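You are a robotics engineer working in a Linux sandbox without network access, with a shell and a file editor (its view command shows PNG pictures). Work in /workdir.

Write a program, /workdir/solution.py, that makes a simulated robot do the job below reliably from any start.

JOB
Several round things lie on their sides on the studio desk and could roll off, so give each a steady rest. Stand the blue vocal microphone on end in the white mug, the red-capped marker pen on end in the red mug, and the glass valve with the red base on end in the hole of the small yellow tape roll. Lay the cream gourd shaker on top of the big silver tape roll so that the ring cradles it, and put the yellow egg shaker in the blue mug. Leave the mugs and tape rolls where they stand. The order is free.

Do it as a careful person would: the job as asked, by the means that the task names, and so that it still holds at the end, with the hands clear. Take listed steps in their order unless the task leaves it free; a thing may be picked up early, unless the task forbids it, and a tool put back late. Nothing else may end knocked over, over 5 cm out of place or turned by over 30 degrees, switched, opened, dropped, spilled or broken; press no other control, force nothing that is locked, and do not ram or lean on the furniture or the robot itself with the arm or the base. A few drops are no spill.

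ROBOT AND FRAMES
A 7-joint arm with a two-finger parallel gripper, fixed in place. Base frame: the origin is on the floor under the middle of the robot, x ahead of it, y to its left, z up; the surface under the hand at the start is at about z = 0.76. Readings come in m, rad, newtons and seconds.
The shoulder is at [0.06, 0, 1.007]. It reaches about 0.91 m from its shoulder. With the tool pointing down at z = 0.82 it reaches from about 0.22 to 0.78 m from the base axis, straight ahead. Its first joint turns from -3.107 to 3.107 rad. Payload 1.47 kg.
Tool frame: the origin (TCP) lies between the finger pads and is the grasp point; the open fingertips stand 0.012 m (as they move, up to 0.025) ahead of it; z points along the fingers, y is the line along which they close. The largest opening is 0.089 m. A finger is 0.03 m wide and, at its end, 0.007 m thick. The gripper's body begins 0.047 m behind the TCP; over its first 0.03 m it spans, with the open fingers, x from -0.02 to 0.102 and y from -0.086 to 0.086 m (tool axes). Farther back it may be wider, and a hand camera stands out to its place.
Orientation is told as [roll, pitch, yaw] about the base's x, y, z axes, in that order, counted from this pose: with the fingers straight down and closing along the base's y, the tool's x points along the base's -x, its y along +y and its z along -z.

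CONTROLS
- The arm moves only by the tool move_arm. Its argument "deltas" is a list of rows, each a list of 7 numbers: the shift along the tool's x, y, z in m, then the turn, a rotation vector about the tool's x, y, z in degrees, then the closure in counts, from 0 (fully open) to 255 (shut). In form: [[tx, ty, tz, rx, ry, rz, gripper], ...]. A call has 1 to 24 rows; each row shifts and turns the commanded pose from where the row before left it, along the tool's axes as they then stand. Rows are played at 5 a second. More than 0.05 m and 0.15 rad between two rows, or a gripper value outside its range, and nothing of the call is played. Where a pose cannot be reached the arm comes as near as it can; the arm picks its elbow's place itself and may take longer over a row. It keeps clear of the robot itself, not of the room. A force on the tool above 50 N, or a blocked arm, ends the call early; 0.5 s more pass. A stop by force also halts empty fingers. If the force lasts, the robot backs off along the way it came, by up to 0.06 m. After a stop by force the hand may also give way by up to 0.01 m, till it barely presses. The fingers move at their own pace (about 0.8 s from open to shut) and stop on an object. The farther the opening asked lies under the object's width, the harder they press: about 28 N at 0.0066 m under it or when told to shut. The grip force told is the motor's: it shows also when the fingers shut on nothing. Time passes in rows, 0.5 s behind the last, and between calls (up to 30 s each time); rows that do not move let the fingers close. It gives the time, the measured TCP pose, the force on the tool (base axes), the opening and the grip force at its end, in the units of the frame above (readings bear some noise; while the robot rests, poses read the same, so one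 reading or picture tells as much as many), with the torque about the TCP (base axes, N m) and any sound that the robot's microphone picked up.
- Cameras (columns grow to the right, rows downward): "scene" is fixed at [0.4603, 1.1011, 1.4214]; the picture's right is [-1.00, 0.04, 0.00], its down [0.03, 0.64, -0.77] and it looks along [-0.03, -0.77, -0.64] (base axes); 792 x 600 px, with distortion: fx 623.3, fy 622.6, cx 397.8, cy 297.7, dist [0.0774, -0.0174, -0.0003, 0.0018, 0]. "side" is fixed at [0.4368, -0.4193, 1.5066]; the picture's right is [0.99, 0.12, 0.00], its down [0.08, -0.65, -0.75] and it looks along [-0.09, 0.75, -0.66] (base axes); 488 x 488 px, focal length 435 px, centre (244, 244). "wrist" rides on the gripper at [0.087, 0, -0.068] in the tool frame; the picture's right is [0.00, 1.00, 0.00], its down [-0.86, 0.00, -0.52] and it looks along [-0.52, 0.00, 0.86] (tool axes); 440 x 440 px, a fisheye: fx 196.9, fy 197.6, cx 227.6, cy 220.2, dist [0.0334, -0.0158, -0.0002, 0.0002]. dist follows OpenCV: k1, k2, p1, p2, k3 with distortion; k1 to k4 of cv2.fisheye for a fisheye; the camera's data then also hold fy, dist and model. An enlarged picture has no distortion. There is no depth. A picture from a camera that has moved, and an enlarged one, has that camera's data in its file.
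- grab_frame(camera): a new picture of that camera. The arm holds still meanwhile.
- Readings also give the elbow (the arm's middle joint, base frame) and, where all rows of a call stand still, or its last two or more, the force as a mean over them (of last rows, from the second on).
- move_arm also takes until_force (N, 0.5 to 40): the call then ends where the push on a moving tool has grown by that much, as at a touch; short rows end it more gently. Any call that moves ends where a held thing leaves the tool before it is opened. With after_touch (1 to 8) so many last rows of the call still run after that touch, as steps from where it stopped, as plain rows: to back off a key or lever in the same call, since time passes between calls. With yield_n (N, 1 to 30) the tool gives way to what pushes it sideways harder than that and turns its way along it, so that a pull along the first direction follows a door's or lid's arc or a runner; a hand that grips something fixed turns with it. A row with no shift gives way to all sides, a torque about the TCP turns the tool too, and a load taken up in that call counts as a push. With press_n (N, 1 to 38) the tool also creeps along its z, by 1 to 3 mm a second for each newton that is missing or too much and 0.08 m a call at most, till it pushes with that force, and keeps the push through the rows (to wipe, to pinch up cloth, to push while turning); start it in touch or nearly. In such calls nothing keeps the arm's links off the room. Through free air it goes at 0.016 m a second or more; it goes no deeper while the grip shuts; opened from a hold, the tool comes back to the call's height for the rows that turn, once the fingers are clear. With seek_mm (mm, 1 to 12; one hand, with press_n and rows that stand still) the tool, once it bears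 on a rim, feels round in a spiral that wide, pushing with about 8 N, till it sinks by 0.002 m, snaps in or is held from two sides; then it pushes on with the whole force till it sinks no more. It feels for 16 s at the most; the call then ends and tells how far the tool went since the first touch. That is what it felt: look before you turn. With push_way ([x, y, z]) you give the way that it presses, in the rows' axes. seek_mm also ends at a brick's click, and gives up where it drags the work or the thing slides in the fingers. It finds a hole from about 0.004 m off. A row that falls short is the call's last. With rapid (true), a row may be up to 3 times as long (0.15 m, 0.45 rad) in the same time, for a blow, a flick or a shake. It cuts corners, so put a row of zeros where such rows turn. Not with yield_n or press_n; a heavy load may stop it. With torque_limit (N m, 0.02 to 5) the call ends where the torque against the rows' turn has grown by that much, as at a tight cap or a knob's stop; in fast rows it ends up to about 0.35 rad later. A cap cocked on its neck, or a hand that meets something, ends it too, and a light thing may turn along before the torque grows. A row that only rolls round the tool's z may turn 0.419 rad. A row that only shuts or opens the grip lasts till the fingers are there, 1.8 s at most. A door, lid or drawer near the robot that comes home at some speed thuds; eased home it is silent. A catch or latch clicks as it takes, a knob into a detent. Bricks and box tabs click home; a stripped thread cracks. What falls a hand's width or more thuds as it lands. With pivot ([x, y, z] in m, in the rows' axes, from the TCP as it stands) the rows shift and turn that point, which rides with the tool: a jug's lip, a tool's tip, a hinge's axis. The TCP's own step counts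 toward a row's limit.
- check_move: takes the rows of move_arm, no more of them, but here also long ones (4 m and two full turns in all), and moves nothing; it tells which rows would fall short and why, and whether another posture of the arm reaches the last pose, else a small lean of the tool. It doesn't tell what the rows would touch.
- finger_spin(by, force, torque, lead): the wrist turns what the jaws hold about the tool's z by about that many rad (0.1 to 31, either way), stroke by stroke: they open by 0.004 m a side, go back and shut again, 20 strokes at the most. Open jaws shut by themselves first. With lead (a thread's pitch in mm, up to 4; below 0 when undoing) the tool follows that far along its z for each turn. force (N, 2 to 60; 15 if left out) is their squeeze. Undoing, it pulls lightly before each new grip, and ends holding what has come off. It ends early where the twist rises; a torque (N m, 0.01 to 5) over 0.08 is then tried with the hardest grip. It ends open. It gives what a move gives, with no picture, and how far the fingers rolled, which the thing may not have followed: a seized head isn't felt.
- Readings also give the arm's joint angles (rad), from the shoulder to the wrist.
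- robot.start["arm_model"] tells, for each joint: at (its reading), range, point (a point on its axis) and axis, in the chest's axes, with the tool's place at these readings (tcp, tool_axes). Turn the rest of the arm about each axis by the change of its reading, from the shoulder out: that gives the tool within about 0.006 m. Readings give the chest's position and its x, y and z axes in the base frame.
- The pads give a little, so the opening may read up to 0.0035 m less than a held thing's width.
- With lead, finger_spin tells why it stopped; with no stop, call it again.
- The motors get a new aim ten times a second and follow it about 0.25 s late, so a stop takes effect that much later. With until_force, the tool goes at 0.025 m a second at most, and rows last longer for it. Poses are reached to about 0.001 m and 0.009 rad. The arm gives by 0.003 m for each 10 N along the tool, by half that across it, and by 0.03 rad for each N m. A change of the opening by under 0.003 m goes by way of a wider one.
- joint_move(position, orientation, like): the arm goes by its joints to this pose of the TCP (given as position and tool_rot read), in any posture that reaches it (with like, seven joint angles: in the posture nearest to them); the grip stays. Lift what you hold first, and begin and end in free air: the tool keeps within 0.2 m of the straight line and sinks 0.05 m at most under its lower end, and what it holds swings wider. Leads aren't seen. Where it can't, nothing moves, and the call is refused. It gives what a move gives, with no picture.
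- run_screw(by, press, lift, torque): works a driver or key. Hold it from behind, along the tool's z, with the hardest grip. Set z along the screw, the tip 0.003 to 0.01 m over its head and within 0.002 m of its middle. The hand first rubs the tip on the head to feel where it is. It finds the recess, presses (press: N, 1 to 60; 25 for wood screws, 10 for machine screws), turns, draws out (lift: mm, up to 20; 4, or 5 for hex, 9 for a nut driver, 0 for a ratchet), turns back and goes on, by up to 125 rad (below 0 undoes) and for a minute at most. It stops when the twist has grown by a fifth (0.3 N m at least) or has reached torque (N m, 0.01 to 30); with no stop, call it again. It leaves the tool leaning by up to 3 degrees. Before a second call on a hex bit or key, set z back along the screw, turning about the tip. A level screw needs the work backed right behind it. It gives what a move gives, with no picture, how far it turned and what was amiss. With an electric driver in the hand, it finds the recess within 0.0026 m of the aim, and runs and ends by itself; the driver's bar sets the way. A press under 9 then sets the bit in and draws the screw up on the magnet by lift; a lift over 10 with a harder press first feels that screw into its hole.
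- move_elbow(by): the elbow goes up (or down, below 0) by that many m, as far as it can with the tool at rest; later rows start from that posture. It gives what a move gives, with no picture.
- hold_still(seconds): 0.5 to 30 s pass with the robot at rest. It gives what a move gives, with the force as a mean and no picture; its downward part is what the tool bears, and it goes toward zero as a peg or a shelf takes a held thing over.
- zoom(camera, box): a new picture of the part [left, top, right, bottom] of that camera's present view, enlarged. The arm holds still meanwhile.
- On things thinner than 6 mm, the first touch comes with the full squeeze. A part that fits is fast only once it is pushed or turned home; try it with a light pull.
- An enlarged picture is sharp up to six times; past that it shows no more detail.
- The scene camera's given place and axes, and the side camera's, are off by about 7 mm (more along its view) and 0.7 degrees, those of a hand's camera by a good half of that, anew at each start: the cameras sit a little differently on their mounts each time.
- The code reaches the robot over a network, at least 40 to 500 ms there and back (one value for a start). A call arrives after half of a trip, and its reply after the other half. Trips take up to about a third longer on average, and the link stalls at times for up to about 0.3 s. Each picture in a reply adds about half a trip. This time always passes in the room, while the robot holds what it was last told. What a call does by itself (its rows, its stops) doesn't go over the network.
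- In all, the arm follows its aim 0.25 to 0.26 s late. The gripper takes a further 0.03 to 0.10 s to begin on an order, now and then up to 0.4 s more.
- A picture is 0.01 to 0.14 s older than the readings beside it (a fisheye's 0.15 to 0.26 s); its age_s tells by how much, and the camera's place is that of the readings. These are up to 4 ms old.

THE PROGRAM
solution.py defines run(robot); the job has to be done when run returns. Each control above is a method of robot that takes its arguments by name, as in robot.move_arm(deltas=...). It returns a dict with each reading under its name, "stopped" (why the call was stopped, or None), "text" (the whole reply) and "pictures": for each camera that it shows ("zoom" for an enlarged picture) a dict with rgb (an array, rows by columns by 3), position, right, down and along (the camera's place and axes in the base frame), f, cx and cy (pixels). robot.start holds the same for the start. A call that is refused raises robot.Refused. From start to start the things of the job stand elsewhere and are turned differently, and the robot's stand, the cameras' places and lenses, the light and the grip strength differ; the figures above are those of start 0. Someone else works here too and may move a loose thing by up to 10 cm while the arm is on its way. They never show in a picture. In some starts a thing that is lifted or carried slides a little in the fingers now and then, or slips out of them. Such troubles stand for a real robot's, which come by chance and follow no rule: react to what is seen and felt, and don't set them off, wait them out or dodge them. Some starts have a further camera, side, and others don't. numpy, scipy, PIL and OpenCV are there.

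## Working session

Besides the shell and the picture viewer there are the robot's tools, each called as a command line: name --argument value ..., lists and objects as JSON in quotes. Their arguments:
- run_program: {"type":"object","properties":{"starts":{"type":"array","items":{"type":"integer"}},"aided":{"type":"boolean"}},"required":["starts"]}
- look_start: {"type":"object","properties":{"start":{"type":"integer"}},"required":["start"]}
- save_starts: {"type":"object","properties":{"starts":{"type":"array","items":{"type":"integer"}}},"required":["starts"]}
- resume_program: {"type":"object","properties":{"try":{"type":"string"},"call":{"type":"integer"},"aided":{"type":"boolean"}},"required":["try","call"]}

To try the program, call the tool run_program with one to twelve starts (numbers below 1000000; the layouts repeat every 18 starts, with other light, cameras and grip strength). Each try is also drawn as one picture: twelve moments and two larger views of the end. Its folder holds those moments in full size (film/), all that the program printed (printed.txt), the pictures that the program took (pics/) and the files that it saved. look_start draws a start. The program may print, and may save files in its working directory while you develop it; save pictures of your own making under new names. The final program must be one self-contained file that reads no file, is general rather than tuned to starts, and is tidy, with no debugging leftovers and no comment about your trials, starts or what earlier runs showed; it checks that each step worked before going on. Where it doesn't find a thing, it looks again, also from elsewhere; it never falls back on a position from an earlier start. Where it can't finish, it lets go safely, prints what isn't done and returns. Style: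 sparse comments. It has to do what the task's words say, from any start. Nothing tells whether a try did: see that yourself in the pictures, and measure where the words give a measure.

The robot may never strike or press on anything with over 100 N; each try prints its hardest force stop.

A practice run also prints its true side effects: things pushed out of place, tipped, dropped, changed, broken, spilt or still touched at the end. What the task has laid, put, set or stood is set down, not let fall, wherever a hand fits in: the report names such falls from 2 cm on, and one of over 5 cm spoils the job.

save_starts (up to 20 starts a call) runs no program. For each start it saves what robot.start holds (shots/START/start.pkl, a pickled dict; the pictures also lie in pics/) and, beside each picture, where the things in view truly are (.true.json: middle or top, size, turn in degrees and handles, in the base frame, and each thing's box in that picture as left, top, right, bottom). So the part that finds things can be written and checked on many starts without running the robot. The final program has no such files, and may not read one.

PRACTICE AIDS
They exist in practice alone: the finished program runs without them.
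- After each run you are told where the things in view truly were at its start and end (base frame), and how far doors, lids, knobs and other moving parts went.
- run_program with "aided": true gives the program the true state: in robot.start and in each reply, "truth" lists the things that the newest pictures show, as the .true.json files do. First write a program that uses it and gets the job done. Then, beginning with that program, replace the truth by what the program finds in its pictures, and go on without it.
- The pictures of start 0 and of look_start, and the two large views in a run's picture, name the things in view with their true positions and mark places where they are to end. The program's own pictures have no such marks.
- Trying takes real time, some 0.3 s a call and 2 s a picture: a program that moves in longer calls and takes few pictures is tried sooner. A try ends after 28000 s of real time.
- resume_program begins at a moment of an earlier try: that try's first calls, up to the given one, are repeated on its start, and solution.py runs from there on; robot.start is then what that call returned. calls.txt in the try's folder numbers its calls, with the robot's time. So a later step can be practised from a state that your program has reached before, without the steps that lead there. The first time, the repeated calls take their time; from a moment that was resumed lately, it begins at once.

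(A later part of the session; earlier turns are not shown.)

run_program --starts '[312,313,314,315,316,317,318,319,320,321,322,323]'

```text
start 312: the program ran to its end; ended at 296 s after 211 calls; force stops 0; side effects: none; picture: runs/037_start312/film.png
truly, at the start (base frame, m): gourd shaker middle [0.783, 0.087, 0.795], turned -135.0 degrees; duct tape middle [0.409, 0.192, 0.784], turned -46.0 degrees; egg shaker middle [0.217, 0.351, 0.781], turned -87.0 degrees; mug middle [0.55, 0.655, 0.807], turned 92.0 degrees; marker pen middle [0.404, 0.55, 0.769], turned 123.0 degrees; mug middle [0.295, 0.295, 0.807], turned -135.0 degrees; vocal microphone middle [0.583, 0.527, 0.784], turned -45.0 degrees; mug middle [0.745, 0.281, 0.807], turned 113.0 degrees; amplifier valve middle [0.244, 0.426, 0.775], turned -140.0 degrees; insulating tape middle [0.573, 0.337, 0.769], turned 0.0 degrees
truly, at the end (base frame, m): gourd shaker middle [0.408, 0.193, 0.843], turned -109.0 degrees; duct tape middle [0.409, 0.192, 0.784], turned -46.0 degrees; egg shaker middle [0.551, 0.641, 0.788], turned 140.0 degrees; mug middle [0.549, 0.654, 0.807], turned 93.0 degrees; marker pen middle [0.306, 0.306, 0.834], turned 15.0 degrees; mug middle [0.295, 0.295, 0.807], turned -135.0 degrees; vocal microphone middle [0.746, 0.268, 0.872], turned 58.0 degrees; mug middle [0.745, 0.281, 0.807], turned 113.0 degrees; amplifier valve middle [0.573, 0.337, 0.807], turned 56.0 degrees; insulating tape middle [0.573, 0.337, 0.769], turned 0.0 degrees
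truly, parts that move: keyboard c six key turns from 0 (shut) to 2 (open) degrees: -0 at the start, -0 to -0 on the way, -0 at the end; keyboard b five key turns from 0 (shut) to 2 (open) degrees: -0 at the start, -0 to -0 on the way, -0 at the end; keyboard a five key turns from 0 (shut) to 2 (open) degrees: -0 at the start, -0 to -0 on the way, -0 at the end; keyboard a sharp five key turns from 0 (shut) to 2 (open) degrees: -0 at the start, -0 to -0 on the way, -0 at the end; transport remote save button slides from 0 (shut) to 4 (open) mm: -0 at the start, -0 to -0 on the way, -0 at the end; transport remote record button slides from 0 (shut) to 4 (open) mm: -0 at the start, -0 to -0 on the way, -0 at the end; transport remote tempo knob turns from 0 (shut) to 270 (open) degrees: 180 at the start, 180 to 180 on the way, 180 at the end; transport remote play button slides from 0 (shut) to 4 (open) mm: -0 at the start, -0 to -0 on the way, -0 at the end
Trouble: the fingers missed the pen
All five things are at rest.

start 313: the program ran to its end; ended at 419 s after 248 calls; force stops 0; side effects: none; picture: runs/037_start313/film.png
truly, at the start (base frame, m): gourd shaker middle [0.88, 0.125, 0.795], turned -47.0 degrees; duct tape middle [0.451, 0.18, 0.784], turned 142.0 degrees; egg shaker middle [0.321, 0.443, 0.781], turned -153.0 degrees; mug middle [0.554, 0.61, 0.807], turned -53.0 degrees; marker pen middle [0.438, 0.451, 0.769], turned 51.0 degrees; mug middle [0.317, 0.246, 0.807], turned -135.0 degrees; vocal microphone middle [0.605, 0.478, 0.784], turned -45.0 degrees; mug middle [0.766, 0.359, 0.807], turned -45.0 degrees; amplifier valve middle [0.42, 0.326, 0.775], turned -70.0 degrees; insulating tape middle [0.56,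 0.291, 0.769], turned -149.0 degrees
truly, at the end (base frame, m): gourd shaker middle [0.452, 0.18, 0.843], turned -132.0 degrees; duct tape middle [0.451, 0.18, 0.784], turned 142.0 degrees; egg shaker middle [0.537, 0.631, 0.791], turned 147.0 degrees; mug middle [0.551, 0.61, 0.807], turned -56.0 degrees; marker pen middle [0.33, 0.259, 0.834], turned -53.0 degrees; mug middle [0.317, 0.246, 0.807], turned -135.0 degrees; vocal microphone middle [0.751, 0.373, 0.872], turned 66.0 degrees; mug middle [0.766, 0.359, 0.807], turned -45.0 degrees; amplifier valve middle [0.559, 0.293, 0.807], turned 62.0 degrees; insulating tape middle [0.559, 0.292, 0.769], turned -149.0 degrees
truly, parts that move: desk writing board slides from 0 (shut) to 320 (open) mm: 0 at the start, 0 to 0 on the way, 0 at the end; transport remote save button slides from 0 (shut) to 4 (open) mm: -0 at the start, -0 to -0 on the way, -0 at the end; right gooseneck lamp switch turns from 0 (shut) to 38 (open) degrees: 38 at the start, 38 to 38 on the way, 38 at the end; transport remote record button slides from 0 (shut) to 4 (open) mm: -0 at the start, -0 to -0 on the way, -0 at the end; transport remote tempo knob turns from 0 (shut) to 270 (open) degrees: 180 at the start, 180 to 180 on the way, 180 at the end; transport remote play button slides from 0 (shut) to 4 (open) mm: -0 at the start, -0 to -0 on the way, -0 at the end; keyboard c six key turns from 0 (shut) to 2 (open) degrees: -0 at the start, -0 to -0 on the way, -0 at the end; keyboard b five key turns from 0 (shut) to 2 (open) degrees: -0 at the start, -0 to -0 on the way, -0 at the end
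All five things are at rest.

start 314: the program ran to its end; ended at 386 s after 192 calls; force stops 0; side effects: none; picture: runs/037_start314/film.png
truly, at the start (base frame, m): gourd shaker middle [0.436, -0.443, 0.795], turned -122.0 degrees; duct tape middle [0.46, -0.261, 0.784], turned -108.0 degrees; egg shaker middle [0.354, 0.052, 0.781], turned -69.0 degrees; mug middle [0.818, 0.114, 0.807], turned 0.0 degrees; marker pen middle [0.595, 0.078, 0.769], turned -69.0 degrees; mug middle [0.347, -0.091, 0.807], turned 6.0 degrees; vocal microphone middle [0.755, -0.096, 0.784], turned 167.0 degrees; mug middle [0.759, -0.385, 0.807], turned 36.0 degrees; amplifier valve middle [0.501, 0.003, 0.775], turned -42.0 degrees; insulating tape middle [0.594, -0.212, 0.769], turned -12.0 degrees
truly, at the end (base frame, m): gourd shaker middle [0.459, -0.261, 0.843], turned -132.0 degrees; duct tape middle [0.46, -0.261, 0.784], turned -108.0 degrees; egg shaker middle [0.795, 0.117, 0.788], turned -82.0 degrees; mug middle [0.818, 0.114, 0.807], turned 0.0 degrees; marker pen middle [0.327, -0.093, 0.834], turned -164.0 degrees; mug middle [0.347, -0.091, 0.807], turned 6.0 degrees; vocal microphone middle [0.742, -0.393, 0.872], turned 21.0 degrees; mug middle [0.759, -0.385, 0.807], turned 36.0 degrees; amplifier valve middle [0.594, -0.211, 0.807], turned -6.0 degrees; insulating tape middle [0.594, -0.212, 0.769], turned -12.0 degrees
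truly, parts that move: right gooseneck lamp switch turns from 0 (shut) to 38 (open) degrees: 38 at the start, 38 to 38 on the way, 38 at the end; desk writing board slides from 0 (shut) to 320 (open) mm: 0 at the start, 0 to 0 on the way, 0 at the end; transport remote save button slides from 0 (shut) to 4 (open) mm: -0 at the start, -0 to -0 on the way, -0 at the end; transport remote record button slides from 0 (shut) to 4 (open) mm: -0 at the start, -0 to -0 on the way, -0 at the end; transport remote tempo knob turns from 0 (shut) to 270 (open) degrees: 180 at the start, 180 to 180 on the way, 180 at the end; transport remote play button slides from 0 (shut) to 4 (open) mm: -0 at the start, -0 to -0 on the way, -0 at the end; keyboard c six key turns from 0 (shut) to 2 (open) degrees: -0 at the start, -0 to -0 on the way, -0 at the end; keyboard b five key turns from 0 (shut) to 2 (open) degrees: -0 at the start, -0 to -0 on the way, -0 at the end
All five things are at rest.

start 315: the program ran to its end; ended at 318 s after 200 calls; force stops 0; side effects: none; picture: runs/037_start315/film.png
truly, at the start (base frame, m): gourd shaker middle [0.475, 0.133, 0.795], turned 14.0 degrees; duct tape middle [0.567, -0.024, 0.784], turned 138.0 degrees; egg shaker middle [0.27, 0.502, 0.781], turned 89.0 degrees; mug middle [0.542, 0.615, 0.807], turned 45.0 degrees; marker pen middle [0.368, 0.577, 0.769], turned 155.0 degrees; mug middle [0.365, 0.228, 0.807], turned 56.0 degrees; vocal microphone middle [0.628, 0.456, 0.784], turned -147.0 degrees; mug middle [0.769, 0.313, 0.807], turned 78.0 degrees; amplifier valve middle [0.395, 0.396, 0.775], turned -180.0 degrees; insulating tape middle [0.586, 0.262, 0.769], turned -135.0 degrees
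truly, at the end (base frame, m): gourd shaker middle [0.57, -0.021, 0.842], turned -132.0 degrees; duct tape middle [0.567, -0.024, 0.784], turned 138.0 degrees; egg shaker middle [0.521, 0.596, 0.788], turned -28.0 degrees; mug middle [0.537, 0.608, 0.807], turned 47.0 degrees; marker pen middle [0.353, 0.212, 0.834], turned -116.0 degrees; mug middle [0.365, 0.228, 0.807], turned 56.0 degrees; vocal microphone middle [0.763, 0.297, 0.872], turned 70.0 degrees; mug middle [0.769, 0.313, 0.807], turned 78.0 degrees; amplifier valve middle [0.585, 0.262, 0.807], turned 31.0 degrees; insulating tape middle [0.586, 0.262, 0.769], turned -135.0 degrees
truly, parts that move: desk writing board slides from 0 (shut) to 320 (open) mm: 0 at the start, 0 to 0 on the way, 0 at the end; transport remote save button slides from 0 (shut) to 4 (open) mm: -0 at the start, -0 to -0 on the way, -0 at the end; keyboard c six key turns from 0 (shut) to 2 (open) degrees: -0 at the start, -0 to -0 on the way, -0 at the end; transport remote record button slides from 0 (shut) to 4 (open) mm: -0 at the start, -0 to -0 on the way, -0 at the end; keyboard b five key turns from 0 (shut) to 2 (open) degrees: -0 at the start, -0 to -0 on the way, -0 at the end; transport remote tempo knob turns from 0 (shut) to 270 (open) degrees: 180 at the start, 180 to 180 on the way, 180 at the end; right gooseneck lamp switch turns from 0 (shut) to 38 (open) degrees: 38 at the start, 38 to 38 on the way, 38 at the end; transport remote play button slides from 0 (shut) to 4 (open) mm: -0 at the start, -0 to -0 on the way, -0 at the end
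All five things are at rest.

start 316: the program ran to its end; ended at 366 s after 224 calls; force stops 0; side effects: none; picture: runs/037_start316/film.png
truly, at the start (base frame, m): gourd shaker middle [0.634, 0.025, 0.795], turned -158.0 degrees; duct tape middle [0.45, 0.126, 0.784], turned -28.0 degrees; egg shaker middle [0.234, 0.473, 0.781], turned -135.0 degrees; mug middle [0.509, 0.694, 0.807], turned 156.0 degrees; marker pen middle [0.356, 0.557, 0.769], turned -108.0 degrees; mug middle [0.253, 0.324, 0.807], turned -68.0 degrees; vocal microphone middle [0.653, 0.547, 0.784], turned -154.0 degrees; mug middle [0.74, 0.363, 0.807], turned 167.0 degrees; amplifier valve middle [0.43, 0.4, 0.775], turned 6.0 degrees; insulating tape middle [0.556, 0.333, 0.769], turned -101.0 degrees
truly, at the end (base frame, m): gourd shaker middle [0.45, 0.126, 0.843], turned -96.0 degrees; duct tape middle [0.45, 0.126, 0.784], turned -28.0 degrees; egg shaker middle [0.531, 0.684, 0.788], turned 146.0 degrees; mug middle [0.508, 0.693, 0.807], turned 154.0 degrees; marker pen middle [0.245, 0.342, 0.834], turned 172.0 degrees; mug middle [0.253, 0.324, 0.807], turned -68.0 degrees; vocal microphone middle [0.757, 0.359, 0.872], turned 90.0 degrees; mug middle [0.74, 0.363, 0.807], turned 167.0 degrees; amplifier valve middle [0.557, 0.333, 0.807], turned 173.0 degrees; insulating tape middle [0.556, 0.333, 0.769], turned -101.0 degrees
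truly, parts that move: right gooseneck lamp switch turns from 0 (shut) to 38 (open) degrees: 38 at the start, 38 to 38 on the way, 38 at the end; desk writing board slides from 0 (shut) to 320 (open) mm: 0 at the start, 0 to 0 on the way, 0 at the end; keyboard c six key turns from 0 (shut) to 2 (open) degrees: -0 at the start, -0 to -0 on the way, -0 at the end; keyboard b five key turns from 0 (shut) to 2 (open) degrees: -0 at the start, -0 to -0 on the way, -0 at the end; transport remote save button slides from 0 (shut) to 4 (open) mm: -0 at the start, -0 to -0 on the way, -0 at the end; transport remote record button slides from 0 (shut) to 4 (open) mm: -0 at the start, -0 to -0 on the way, -0 at the end; transport remote tempo knob turns from 0 (shut) to 270 (open) degrees: 180 at the start, 180 to 180 on the way, 180 at the end; transport remote play button slides from 0 (shut) to 4 (open) mm: -0 at the start, -0 to -0 on the way, -0 at the end
All five things are at rest.

start 317: the program ran to its end; ended at 338 s after 199 calls; force stops 0; side effects: none; picture: runs/037_start317/film.png
truly, at the start (base frame, m): gourd shaker middle [0.774, 0.053, 0.795], turned -176.0 degrees; duct tape middle [0.474, 0.03, 0.784], turned 16.0 degrees; egg shaker middle [0.157, 0.46, 0.781], turned -148.0 degrees; mug middle [0.492, 0.665, 0.807], turned 45.0 degrees; marker pen middle [0.37, 0.648, 0.769], turned -135.0 degrees; mug middle [0.339, 0.253, 0.807], turned -12.0 degrees; vocal microphone middle [0.496, 0.518, 0.784], turned -62.0 degrees; mug middle [0.703, 0.38, 0.807], turned 167.0 degrees; amplifier valve middle [0.247, 0.367, 0.775], turned 139.0 degrees; insulating tape middle [0.525, 0.367, 0.769], turned 44.0 degrees
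truly, at the end (base frame, m): gourd shaker middle [0.475, 0.027, 0.842], turned 109.0 degrees; duct tape middle [0.474, 0.03, 0.784], turned 16.0 degrees; egg shaker middle [0.483, 0.654, 0.788], turned 148.0 degrees; mug middle [0.491, 0.663, 0.807], turned 45.0 degrees; marker pen middle [0.32, 0.253, 0.834], turned -55.0 degrees; mug middle [0.339, 0.253, 0.807], turned -12.0 degrees; vocal microphone middle [0.715, 0.377, 0.872], turned 66.0 degrees; mug middle [0.703, 0.38, 0.807], turned 167.0 degrees; amplifier valve middle [0.526, 0.37, 0.807], turned 43.0 degrees; insulating tape middle [0.525, 0.369, 0.769], turned 43.0 degrees
truly, parts that move: right gooseneck lamp switch turns from 0 (shut) to 38 (open) degrees: 38 at the start, 38 to 38 on the way, 38 at the end; desk writing board slides from 0 (shut) to 320 (open) mm: 0 at the start, 0 to 0 on the way, 0 at the end; keyboard c six key turns from 0 (shut) to 2 (open) degrees: -0 at the start, -0 to -0 on the way, -0 at the end; keyboard b five key turns from 0 (shut) to 2 (open) degrees: -0 at the start, -0 to -0 on the way, -0 at the end; transport remote save button slides from 0 (shut) to 4 (open) mm: -0 at the start, -0 to -0 on the way, -0 at the end; keyboard a sharp five key turns from 0 (shut) to 2 (open) degrees: -0 at the start, -0 to -0 on the way, -0 at the end; transport remote record button slides from 0 (shut) to 4 (open) mm: -0 at the start, -0 to -0 on the way, -0 at the end; transport remote tempo knob turns from 0 (shut) to 270 (open) degrees: 180 at the start, 180 to 180 on the way, 180 at the end
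All five things are at rest.

start 318: the program ran to its end; ended at 303 s after 199 calls; force stops 0; side effects: none; picture: runs/037_start318/film.png
truly, at the start (base frame, m): gourd shaker middle [0.677, 0.158, 0.795], turned 51.0 degrees; duct tape middle [0.412, 0.158, 0.784], turned -98.0 degrees; egg shaker middle [0.078, 0.465, 0.781], turned 170.0 degrees; mug middle [0.49, 0.667, 0.807], turned 45.0 degrees; marker pen middle [0.256, 0.563, 0.769], turned -69.0 degrees; mug middle [0.27, 0.228, 0.807], turned -125.0 degrees; vocal microphone middle [0.525, 0.476, 0.784], turned -131.0 degrees; mug middle [0.716, 0.377, 0.807], turned -75.0 degrees; amplifier valve middle [0.406, 0.397, 0.775], turned 152.0 degrees; insulating tape middle [0.534, 0.315, 0.769], turned -135.0 degrees
truly, at the end (base frame, m): gourd shaker middle [0.416, 0.157, 0.841], turned 1.0 degrees; duct tape middle [0.412, 0.158, 0.784], turned -98.0 degrees; egg shaker middle [0.478, 0.656, 0.788], turned 155.0 degrees; mug middle [0.487, 0.665, 0.807], turned 45.0 degrees; marker pen middle [0.279, 0.242, 0.834], turned -80.0 degrees; mug middle [0.27, 0.228, 0.807], turned -125.0 degrees; vocal microphone middle [0.708, 0.395, 0.872], turned 66.0 degrees; mug middle [0.716, 0.377, 0.807], turned -75.0 degrees; amplifier valve middle [0.534, 0.314, 0.807], turned 27.0 degrees; insulating tape middle [0.534, 0.315, 0.769], turned -135.0 degrees
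truly, parts that move: right gooseneck lamp switch turns from 0 (shut) to 38 (open) degrees: 38 at the start, 38 to 38 on the way, 38 at the end; desk writing board slides from 0 (shut) to 320 (open) mm: 0 at the start, 0 to 0 on the way, 0 at the end; transport remote save button slides from 0 (shut) to 4 (open) mm: -0 at the start, -0 to -0 on the way, -0 at the end; transport remote record button slides from 0 (shut) to 4 (open) mm: -0 at the start, -0 to -0 on the way, -0 at the end; keyboard c six key turns from 0 (shut) to 2 (open) degrees: -0 at the start, -0 to -0 on the way, -0 at the end; transport remote tempo knob turns from 0 (shut) to 270 (open) degrees: 180 at the start, 180 to 180 on the way, 180 at the end; transport remote play button slides from 0 (shut) to 4 (open) mm: -0 at the start, -0 to -0 on the way, -0 at the end; transport remote stop button slides from 0 (shut) to 4 (open) mm: -0 at the start, -0 to -0 on the way, -0 at the end
All five things are at rest.

start 319: the program ran to its end; ended at 298 s after 202 calls; force stops 0; side effects: none; picture: runs/037_start319/film.png
truly, at the start (base frame, m): gourd shaker middle [0.822, 0.022, 0.795], turned -150.0 degrees; duct tape middle [0.418, 0.105, 0.784], turned 156.0 degrees; egg shaker middle [0.349, 0.575, 0.781], turned 112.0 degrees; mug middle [0.478, 0.636, 0.807], turned -121.0 degrees; marker pen middle [0.391, 0.486, 0.769], turned -135.0 degrees; mug middle [0.231, 0.286, 0.807], turned -165.0 degrees; vocal microphone middle [0.547, 0.553, 0.784], turned 139.0 degrees; mug middle [0.717, 0.338, 0.807], turned -104.0 degrees; amplifier valve middle [0.417, 0.413, 0.775], turned 138.0 degrees; insulating tape middle [0.494, 0.288, 0.769], turned 119.0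 degrees; desk writing board middle [0.463, 0.381, 0.679], slid to 0.0 (shut 0.0, open 0.32)
truly, at the end (base frame, m): gourd shaker middle [0.418, 0.106, 0.843], turned -71.0 degrees; duct tape middle [0.418, 0.105, 0.784], turned 156.0 degrees; egg shaker middle [0.492, 0.647, 0.788], turned 124.0 degrees; mug middle [0.477, 0.636, 0.807], turned -120.0 degrees; marker pen middle [0.251, 0.291, 0.834], turned 161.0 degrees; mug middle [0.231, 0.286, 0.807], turned -165.0 degrees; vocal microphone middle [0.72, 0.356, 0.872], turned 58.0 degrees; mug middle [0.717, 0.338, 0.807], turned -104.0 degrees; amplifier valve middle [0.494, 0.289, 0.807], turned 31.0 degrees; insulating tape middle [0.494, 0.288, 0.769], turned 119.0 degrees
truly, parts that move: desk writing board slides from 0 (shut) to 320 (open) mm: 0 at the start, 0 to 0 on the way, 0 at the end; right gooseneck lamp switch turns from 0 (shut) to 38 (open) degrees: 38 at the start, 38 to 38 on the way, 38 at the end; keyboard c six key turns from 0 (shut) to 2 (open) degrees: -0 at the start, -0 to -0 on the way, -0 at the end; keyboard b five key turns from 0 (shut) to 2 (open) degrees: -0 at the start, -0 to -0 on the way, -0 at the end; transport remote save button slides from 0 (shut) to 4 (open) mm: -0 at the start, -0 to -0 on the way, -0 at the end; transport remote record button slides from 0 (shut) to 4 (open) mm: -0 at the start, -0 to -0 on the way, -0 at the end; transport remote tempo knob turns from 0 (shut) to 270 (open) degrees: 180 at the start, 180 to 180 on the way, 180 at the end; transport remote play button slides from 0 (shut) to 4 (open) mm: -0 at the start, -0 to -0 on the way, -0 at the end
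All five things are at rest.

start 320: the program ran to its end; ended at 345 s after 190 calls; force stops 0; side effects: none; picture: runs/037_start320/film.png
truly, at the start (base frame, m): gourd shaker middle [0.607, 0.192, 0.795], turned 94.0 degrees; duct tape middle [0.45, 0.103, 0.784], turned -160.0 degrees; egg shaker middle [0.344, 0.568, 0.781], turned 5.0 degrees; mug middle [0.489, 0.682, 0.807], turned 20.0 degrees; marker pen middle [0.412, 0.52, 0.769], turned 58.0 degrees; mug middle [0.328, 0.298, 0.807], turned 122.0 degrees; vocal microphone middle [0.557, 0.529, 0.784], turned -58.0 degrees; mug middle [0.753, 0.383, 0.807], turned 118.0 degrees; amplifier valve middle [0.409, 0.388, 0.775], turned 130.0 degrees; insulating tape middle [0.554, 0.337, 0.769], turned 26.0 degrees
truly, at the end (base frame, m): gourd shaker middle [0.451, 0.103, 0.843], turned 85.0 degrees; duct tape middle [0.449, 0.103, 0.784], turned -160.0 degrees; egg shaker middle [0.478, 0.668, 0.789], turned -26.0 degrees; mug middle [0.489, 0.683, 0.807], turned 20.0 degrees; marker pen middle [0.335, 0.287, 0.834], turned -55.0 degrees; mug middle [0.328, 0.298, 0.807], turned 122.0 degrees; vocal microphone middle [0.76, 0.37, 0.872], turned 58.0 degrees; mug middle [0.753, 0.383, 0.807], turned 118.0 degrees; amplifier valve middle [0.555, 0.336, 0.807], turned 43.0 degrees; insulating tape middle [0.554, 0.337, 0.769], turned 26.0 degrees
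truly, parts that move: keyboard c six key turns from 0 (shut) to 2 (open) degrees: -0 at the start, -0 to -0 on the way, -0 at the end; keyboard b five key turns from 0 (shut) to 2 (open) degrees: -0 at the start, -0 to -0 on the way, -0 at the end; keyboard a five key turns from 0 (shut) to 2 (open) degrees: -0 at the start, -0 to -0 on the way, -0 at the end; keyboard a sharp five key turns from 0 (shut) to 2 (open) degrees: -0 at the start, -0 to -0 on the way, -0 at the end; transport remote save button slides from 0 (shut) to 4 (open) mm: -0 at the start, -0 to -0 on the way, -0 at the end; transport remote record button slides from 0 (shut) to 4 (open) mm: -0 at the start, -0 to -0 on the way, -0 at the end; transport remote tempo knob turns from 0 (shut) to 270 (open) degrees: 180 at the start, 180 to 180 on the way, 180 at the end; transport remote play button slides from 0 (shut) to 4 (open) mm: -0 at the start, -0 to -0 on the way, -0 at the end
All five things are at rest.

start 321: the program ran to its end; ended at 377 s after 219 calls; force stops 0; side effects: none; picture: runs/037_start321/film.png
truly, at the start (base frame, m): gourd shaker middle [0.697, 0.011, 0.795], turned 65.0 degrees; duct tape middle [0.489, 0.036, 0.784], turned 115.0 degrees; egg shaker middle [0.251, 0.377, 0.781], turned 95.0 degrees; mug middle [0.551, 0.605, 0.807], turned 45.0 degrees; marker pen middle [0.437, 0.522, 0.769], turned -7.0 degrees; mug middle [0.331, 0.196, 0.807], turned 27.0 degrees; vocal microphone middle [0.557, 0.402, 0.784], turned 145.0 degrees; mug middle [0.783, 0.304, 0.807], turned 106.0 degrees; amplifier valve middle [0.362, 0.337, 0.775], turned -112.0 degrees; insulating tape middle [0.595, 0.253, 0.769], turned -135.0 degrees
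truly, at the end (base frame, m): gourd shaker middle [0.489, 0.033, 0.842], turned 83.0 degrees; duct tape middle [0.489, 0.036, 0.784], turned 115.0 degrees; egg shaker middle [0.537, 0.596, 0.788], turned 112.0 degrees; mug middle [0.547, 0.603, 0.807], turned 44.0 degrees; marker pen middle [0.312, 0.188, 0.834], turned -73.0 degrees; mug middle [0.331, 0.196, 0.807], turned 27.0 degrees; vocal microphone middle [0.781, 0.29, 0.872], turned 60.0 degrees; mug middle [0.783, 0.304, 0.807], turned 106.0 degrees; amplifier valve middle [0.595, 0.253, 0.807], turned 61.0 degrees; insulating tape middle [0.595, 0.253, 0.769], turned -135.0 degrees
truly, parts that move: keyboard c six key turns from 0 (shut) to 2 (open) degrees: -0 at the start, -0 to -0 on the way, -0 at the end; transport remote save button slides from 0 (shut) to 4 (open) mm: -0 at the start, -0 to -0 on the way, -0 at the end; keyboard b five key turns from 0 (shut) to 2 (open) degrees: -0 at the start, -0 to -0 on the way, -0 at the end; transport remote record button slides from 0 (shut) to 4 (open) mm: -0 at the start, -0 to -0 on the way, -0 at the end; keyboard a sharp five key turns from 0 (shut) to 2 (open) degrees: -0 at the start, -0 to -0 on the way, -0 at the end; right gooseneck lamp switch turns from 0 (shut) to 38 (open) degrees: 38 at the start, 38 to 38 on the way, 38 at the end; transport remote tempo knob turns from 0 (shut) to 270 (open) degrees: 180 at the start, 180 to 180 on the way, 180 at the end; transport remote play button slides from 0 (shut) to 4 (open) mm: -0 at the start, -0 to -0 on the way, -0 at the end
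Trouble: the held thing left the tool; the commanded pose is now the measured one
All five things are at rest.

start 322: the program ran to its end; ended at 330 s after 197 calls; force stops 0; side effects: none; picture: runs/037_start322/film.png
truly, at the start (base frame, m): gourd shaker middle [0.807, 0.054, 0.795], turned -76.0 degrees; duct tape middle [0.424, 0.112, 0.784], turned -72.0 degrees; egg shaker middle [0.135, 0.383, 0.781], turned -14.0 degrees; mug middle [0.464, 0.692, 0.807], turned 45.0 degrees; marker pen middle [0.364, 0.593, 0.769], turned -119.0 degrees; mug middle [0.327, 0.263, 0.807], turned 34.0 degrees; vocal microphone middle [0.496, 0.584, 0.784], turned 128.0 degrees; mug middle [0.68, 0.259, 0.807], turned -69.0 degrees; amplifier valve middle [0.339, 0.432, 0.775], turned 80.0 degrees; insulating tape middle [0.615, 0.371, 0.769], turned -51.0 degrees
truly, at the end (base frame, m): gourd shaker middle [0.419, 0.106, 0.841], turned -142.0 degrees; duct tape middle [0.424, 0.112, 0.784], turned -72.0 degrees; egg shaker middle [0.462, 0.676, 0.788], turned 19.0 degrees; mug middle [0.464, 0.692, 0.807], turned 45.0 degrees; marker pen middle [0.312, 0.252, 0.834], turned -57.0 degrees; mug middle [0.327, 0.263, 0.807], turned 34.0 degrees; vocal microphone middle [0.674, 0.279, 0.872], turned 25.0 degrees; mug middle [0.68, 0.259, 0.807], turned -69.0 degrees; amplifier valve middle [0.615, 0.371, 0.807], turned 34.0 degrees; insulating tape middle [0.615, 0.371, 0.769], turned -51.0 degrees
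truly, parts that move: desk writing board slides from 0 (shut) to 320 (open) mm: 0 at the start, 0 to 0 on the way, 0 at the end; keyboard c six key turns from 0 (shut) to 2 (open) degrees: -0 at the start, -0 to -0 on the way, -0 at the end; keyboard b five key turns from 0 (shut) to 2 (open) degrees: -0 at the start, -0 to -0 on the way, -0 at the end; keyboard a sharp five key turns from 0 (shut) to 2 (open) degrees: -0 at the start, -0 to -0 on the way, -0 at the end; transport remote save button slides from 0 (shut) to 4 (open) mm: -0 at the start, -0 to -0 on the way, -0 at the end; transport remote record button slides from 0 (shut) to 4 (open) mm: -0 at the start, -0 to -0 on the way, -0 at the end; transport remote play button slides from 0 (shut) to 4 (open) mm: -0 at the start, -0 to -0 on the way, -0 at the end; transport remote tempo knob turns from 0 (shut) to 270 (open) degrees: 180 at the start, 180 to 180 on the way, 180 at the end
All five things are at rest.

start 323: the program ran to its end; ended at 306 s after 217 calls; force stops 0; side effects: none; picture: runs/037_start323/film.png
truly, at the start (base frame, m): gourd shaker middle [0.701, 0.153, 0.795], turned 4.0 degrees; duct tape middle [0.504, -0.001, 0.784], turned 153.0 degrees; egg shaker middle [0.159, 0.401, 0.781], turned -54.0 degrees; mug middle [0.56, 0.587, 0.807], turned 14.0 degrees; marker pen middle [0.401, 0.511, 0.769], turned -10.0 degrees; mug middle [0.314, 0.275, 0.807], turned 17.0 degrees; vocal microphone middle [0.577, 0.416, 0.784], turned -29.0 degrees; mug middle [0.788, 0.33, 0.807], turned 17.0 degrees; amplifier valve middle [0.432, 0.332, 0.775], turned -135.0 degrees; insulating tape middle [0.573, 0.276, 0.769], turned -135.0 degrees
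truly, at the end (base frame, m): gourd shaker middle [0.503, -0.004, 0.843], turned -24.0 degrees; duct tape middle [0.505, -0.001, 0.784], turned 153.0 degrees; egg shaker middle [0.533, 0.587, 0.789], turned -49.0 degrees; mug middle [0.56, 0.587, 0.807], turned 14.0 degrees; marker pen middle [0.295, 0.269, 0.834], turned -80.0 degrees; mug middle [0.314, 0.275, 0.807], turned 17.0 degrees; vocal microphone middle [0.772, 0.326, 0.872], turned 66.0 degrees; mug middle [0.789, 0.33, 0.807], turned 17.0 degrees; amplifier valve middle [0.575, 0.279, 0.807], turned 41.0 degrees; insulating tape middle [0.575, 0.278, 0.769], turned -134.0 degrees
truly, parts that move: right gooseneck lamp switch turns from 0 (shut) to 38 (open) degrees: 38 at the start, 38 to 38 on the way, 38 at the end; desk writing board slides from 0 (shut) to 320 (open) mm: 0 at the start, 0 to 0 on the way, 0 at the end; keyboard c six key turns from 0 (shut) to 2 (open) degrees: -0 at the start, -0 to -0 on the way, -0 at the end; transport remote save button slides from 0 (shut) to 4 (open) mm: -0 at the start, -0 to -0 on the way, -0 at the end; keyboard b five key turns from 0 (shut) to 2 (open) degrees: -0 at the start, -0 to -0 on the way, -0 at the end; transport remote record button slides from 0 (shut) to 4 (open) mm: -0 at the start, -0 to -0 on the way, -0 at the end; transport remote tempo knob turns from 0 (shut) to 270 (open) degrees: 180 at the start, 180 to 180 on the way, 180 at the end; transport remote play button slides from 0 (shut) to 4 (open) mm: -0 at the start, -0 to -0 on the way, -0 at the end
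Trouble: the way to the gourd is blocked
All five things are at rest.
```

```bash
cd /workdir && python3 - <<'E'
import cv2,numpy as np,glob,os
rows=[]
for s in (312,321,323):
    fs=sorted(glob.glob(f'runs/037_start{s}/pics/*_scene.png')); print(s,[os.path.basename(f)[:3] for f in fs])
    ims=[]
    for f in (fs+[None]*16)[:16]:
        im=np.zeros((180,240,3),np.uint8) if f is None else cv2.resize(cv2.imread(f)[90:540,96:696],(240,180),interpolation=cv2.INTER_AREA)
        if f: cv2.putText(im,f'{s} {os.path.basename(f)[:3]}',(4,14),0,0.45,(255,255,0))
        ims.append(im)
    rows+= [np.hstack(ims[:8]),np.hstack(ims[8:])]
cv2.imwrite('v/a.png',np.vstack(rows))
E
md5sum solution.py runs/037_start323/solution.py
```

```text
312 ['000', '026', '047', '060', '081', '095', '110', '126', '145', '159', '178', '191', '211', '227']
321 ['000', '027', '050', '065', '087', '103', '120', '136', '155', '169', '189', '202', '207', '226', '242']
323 ['000', '025', '046', '058', '072', '088', '109', '123', '144', '158', '178', '191', '215', '231']
00d28862c721223c48049e71df487acc  solution.py
00d28862c721223c48049e71df487acc  runs/037_start323/solution.py
```

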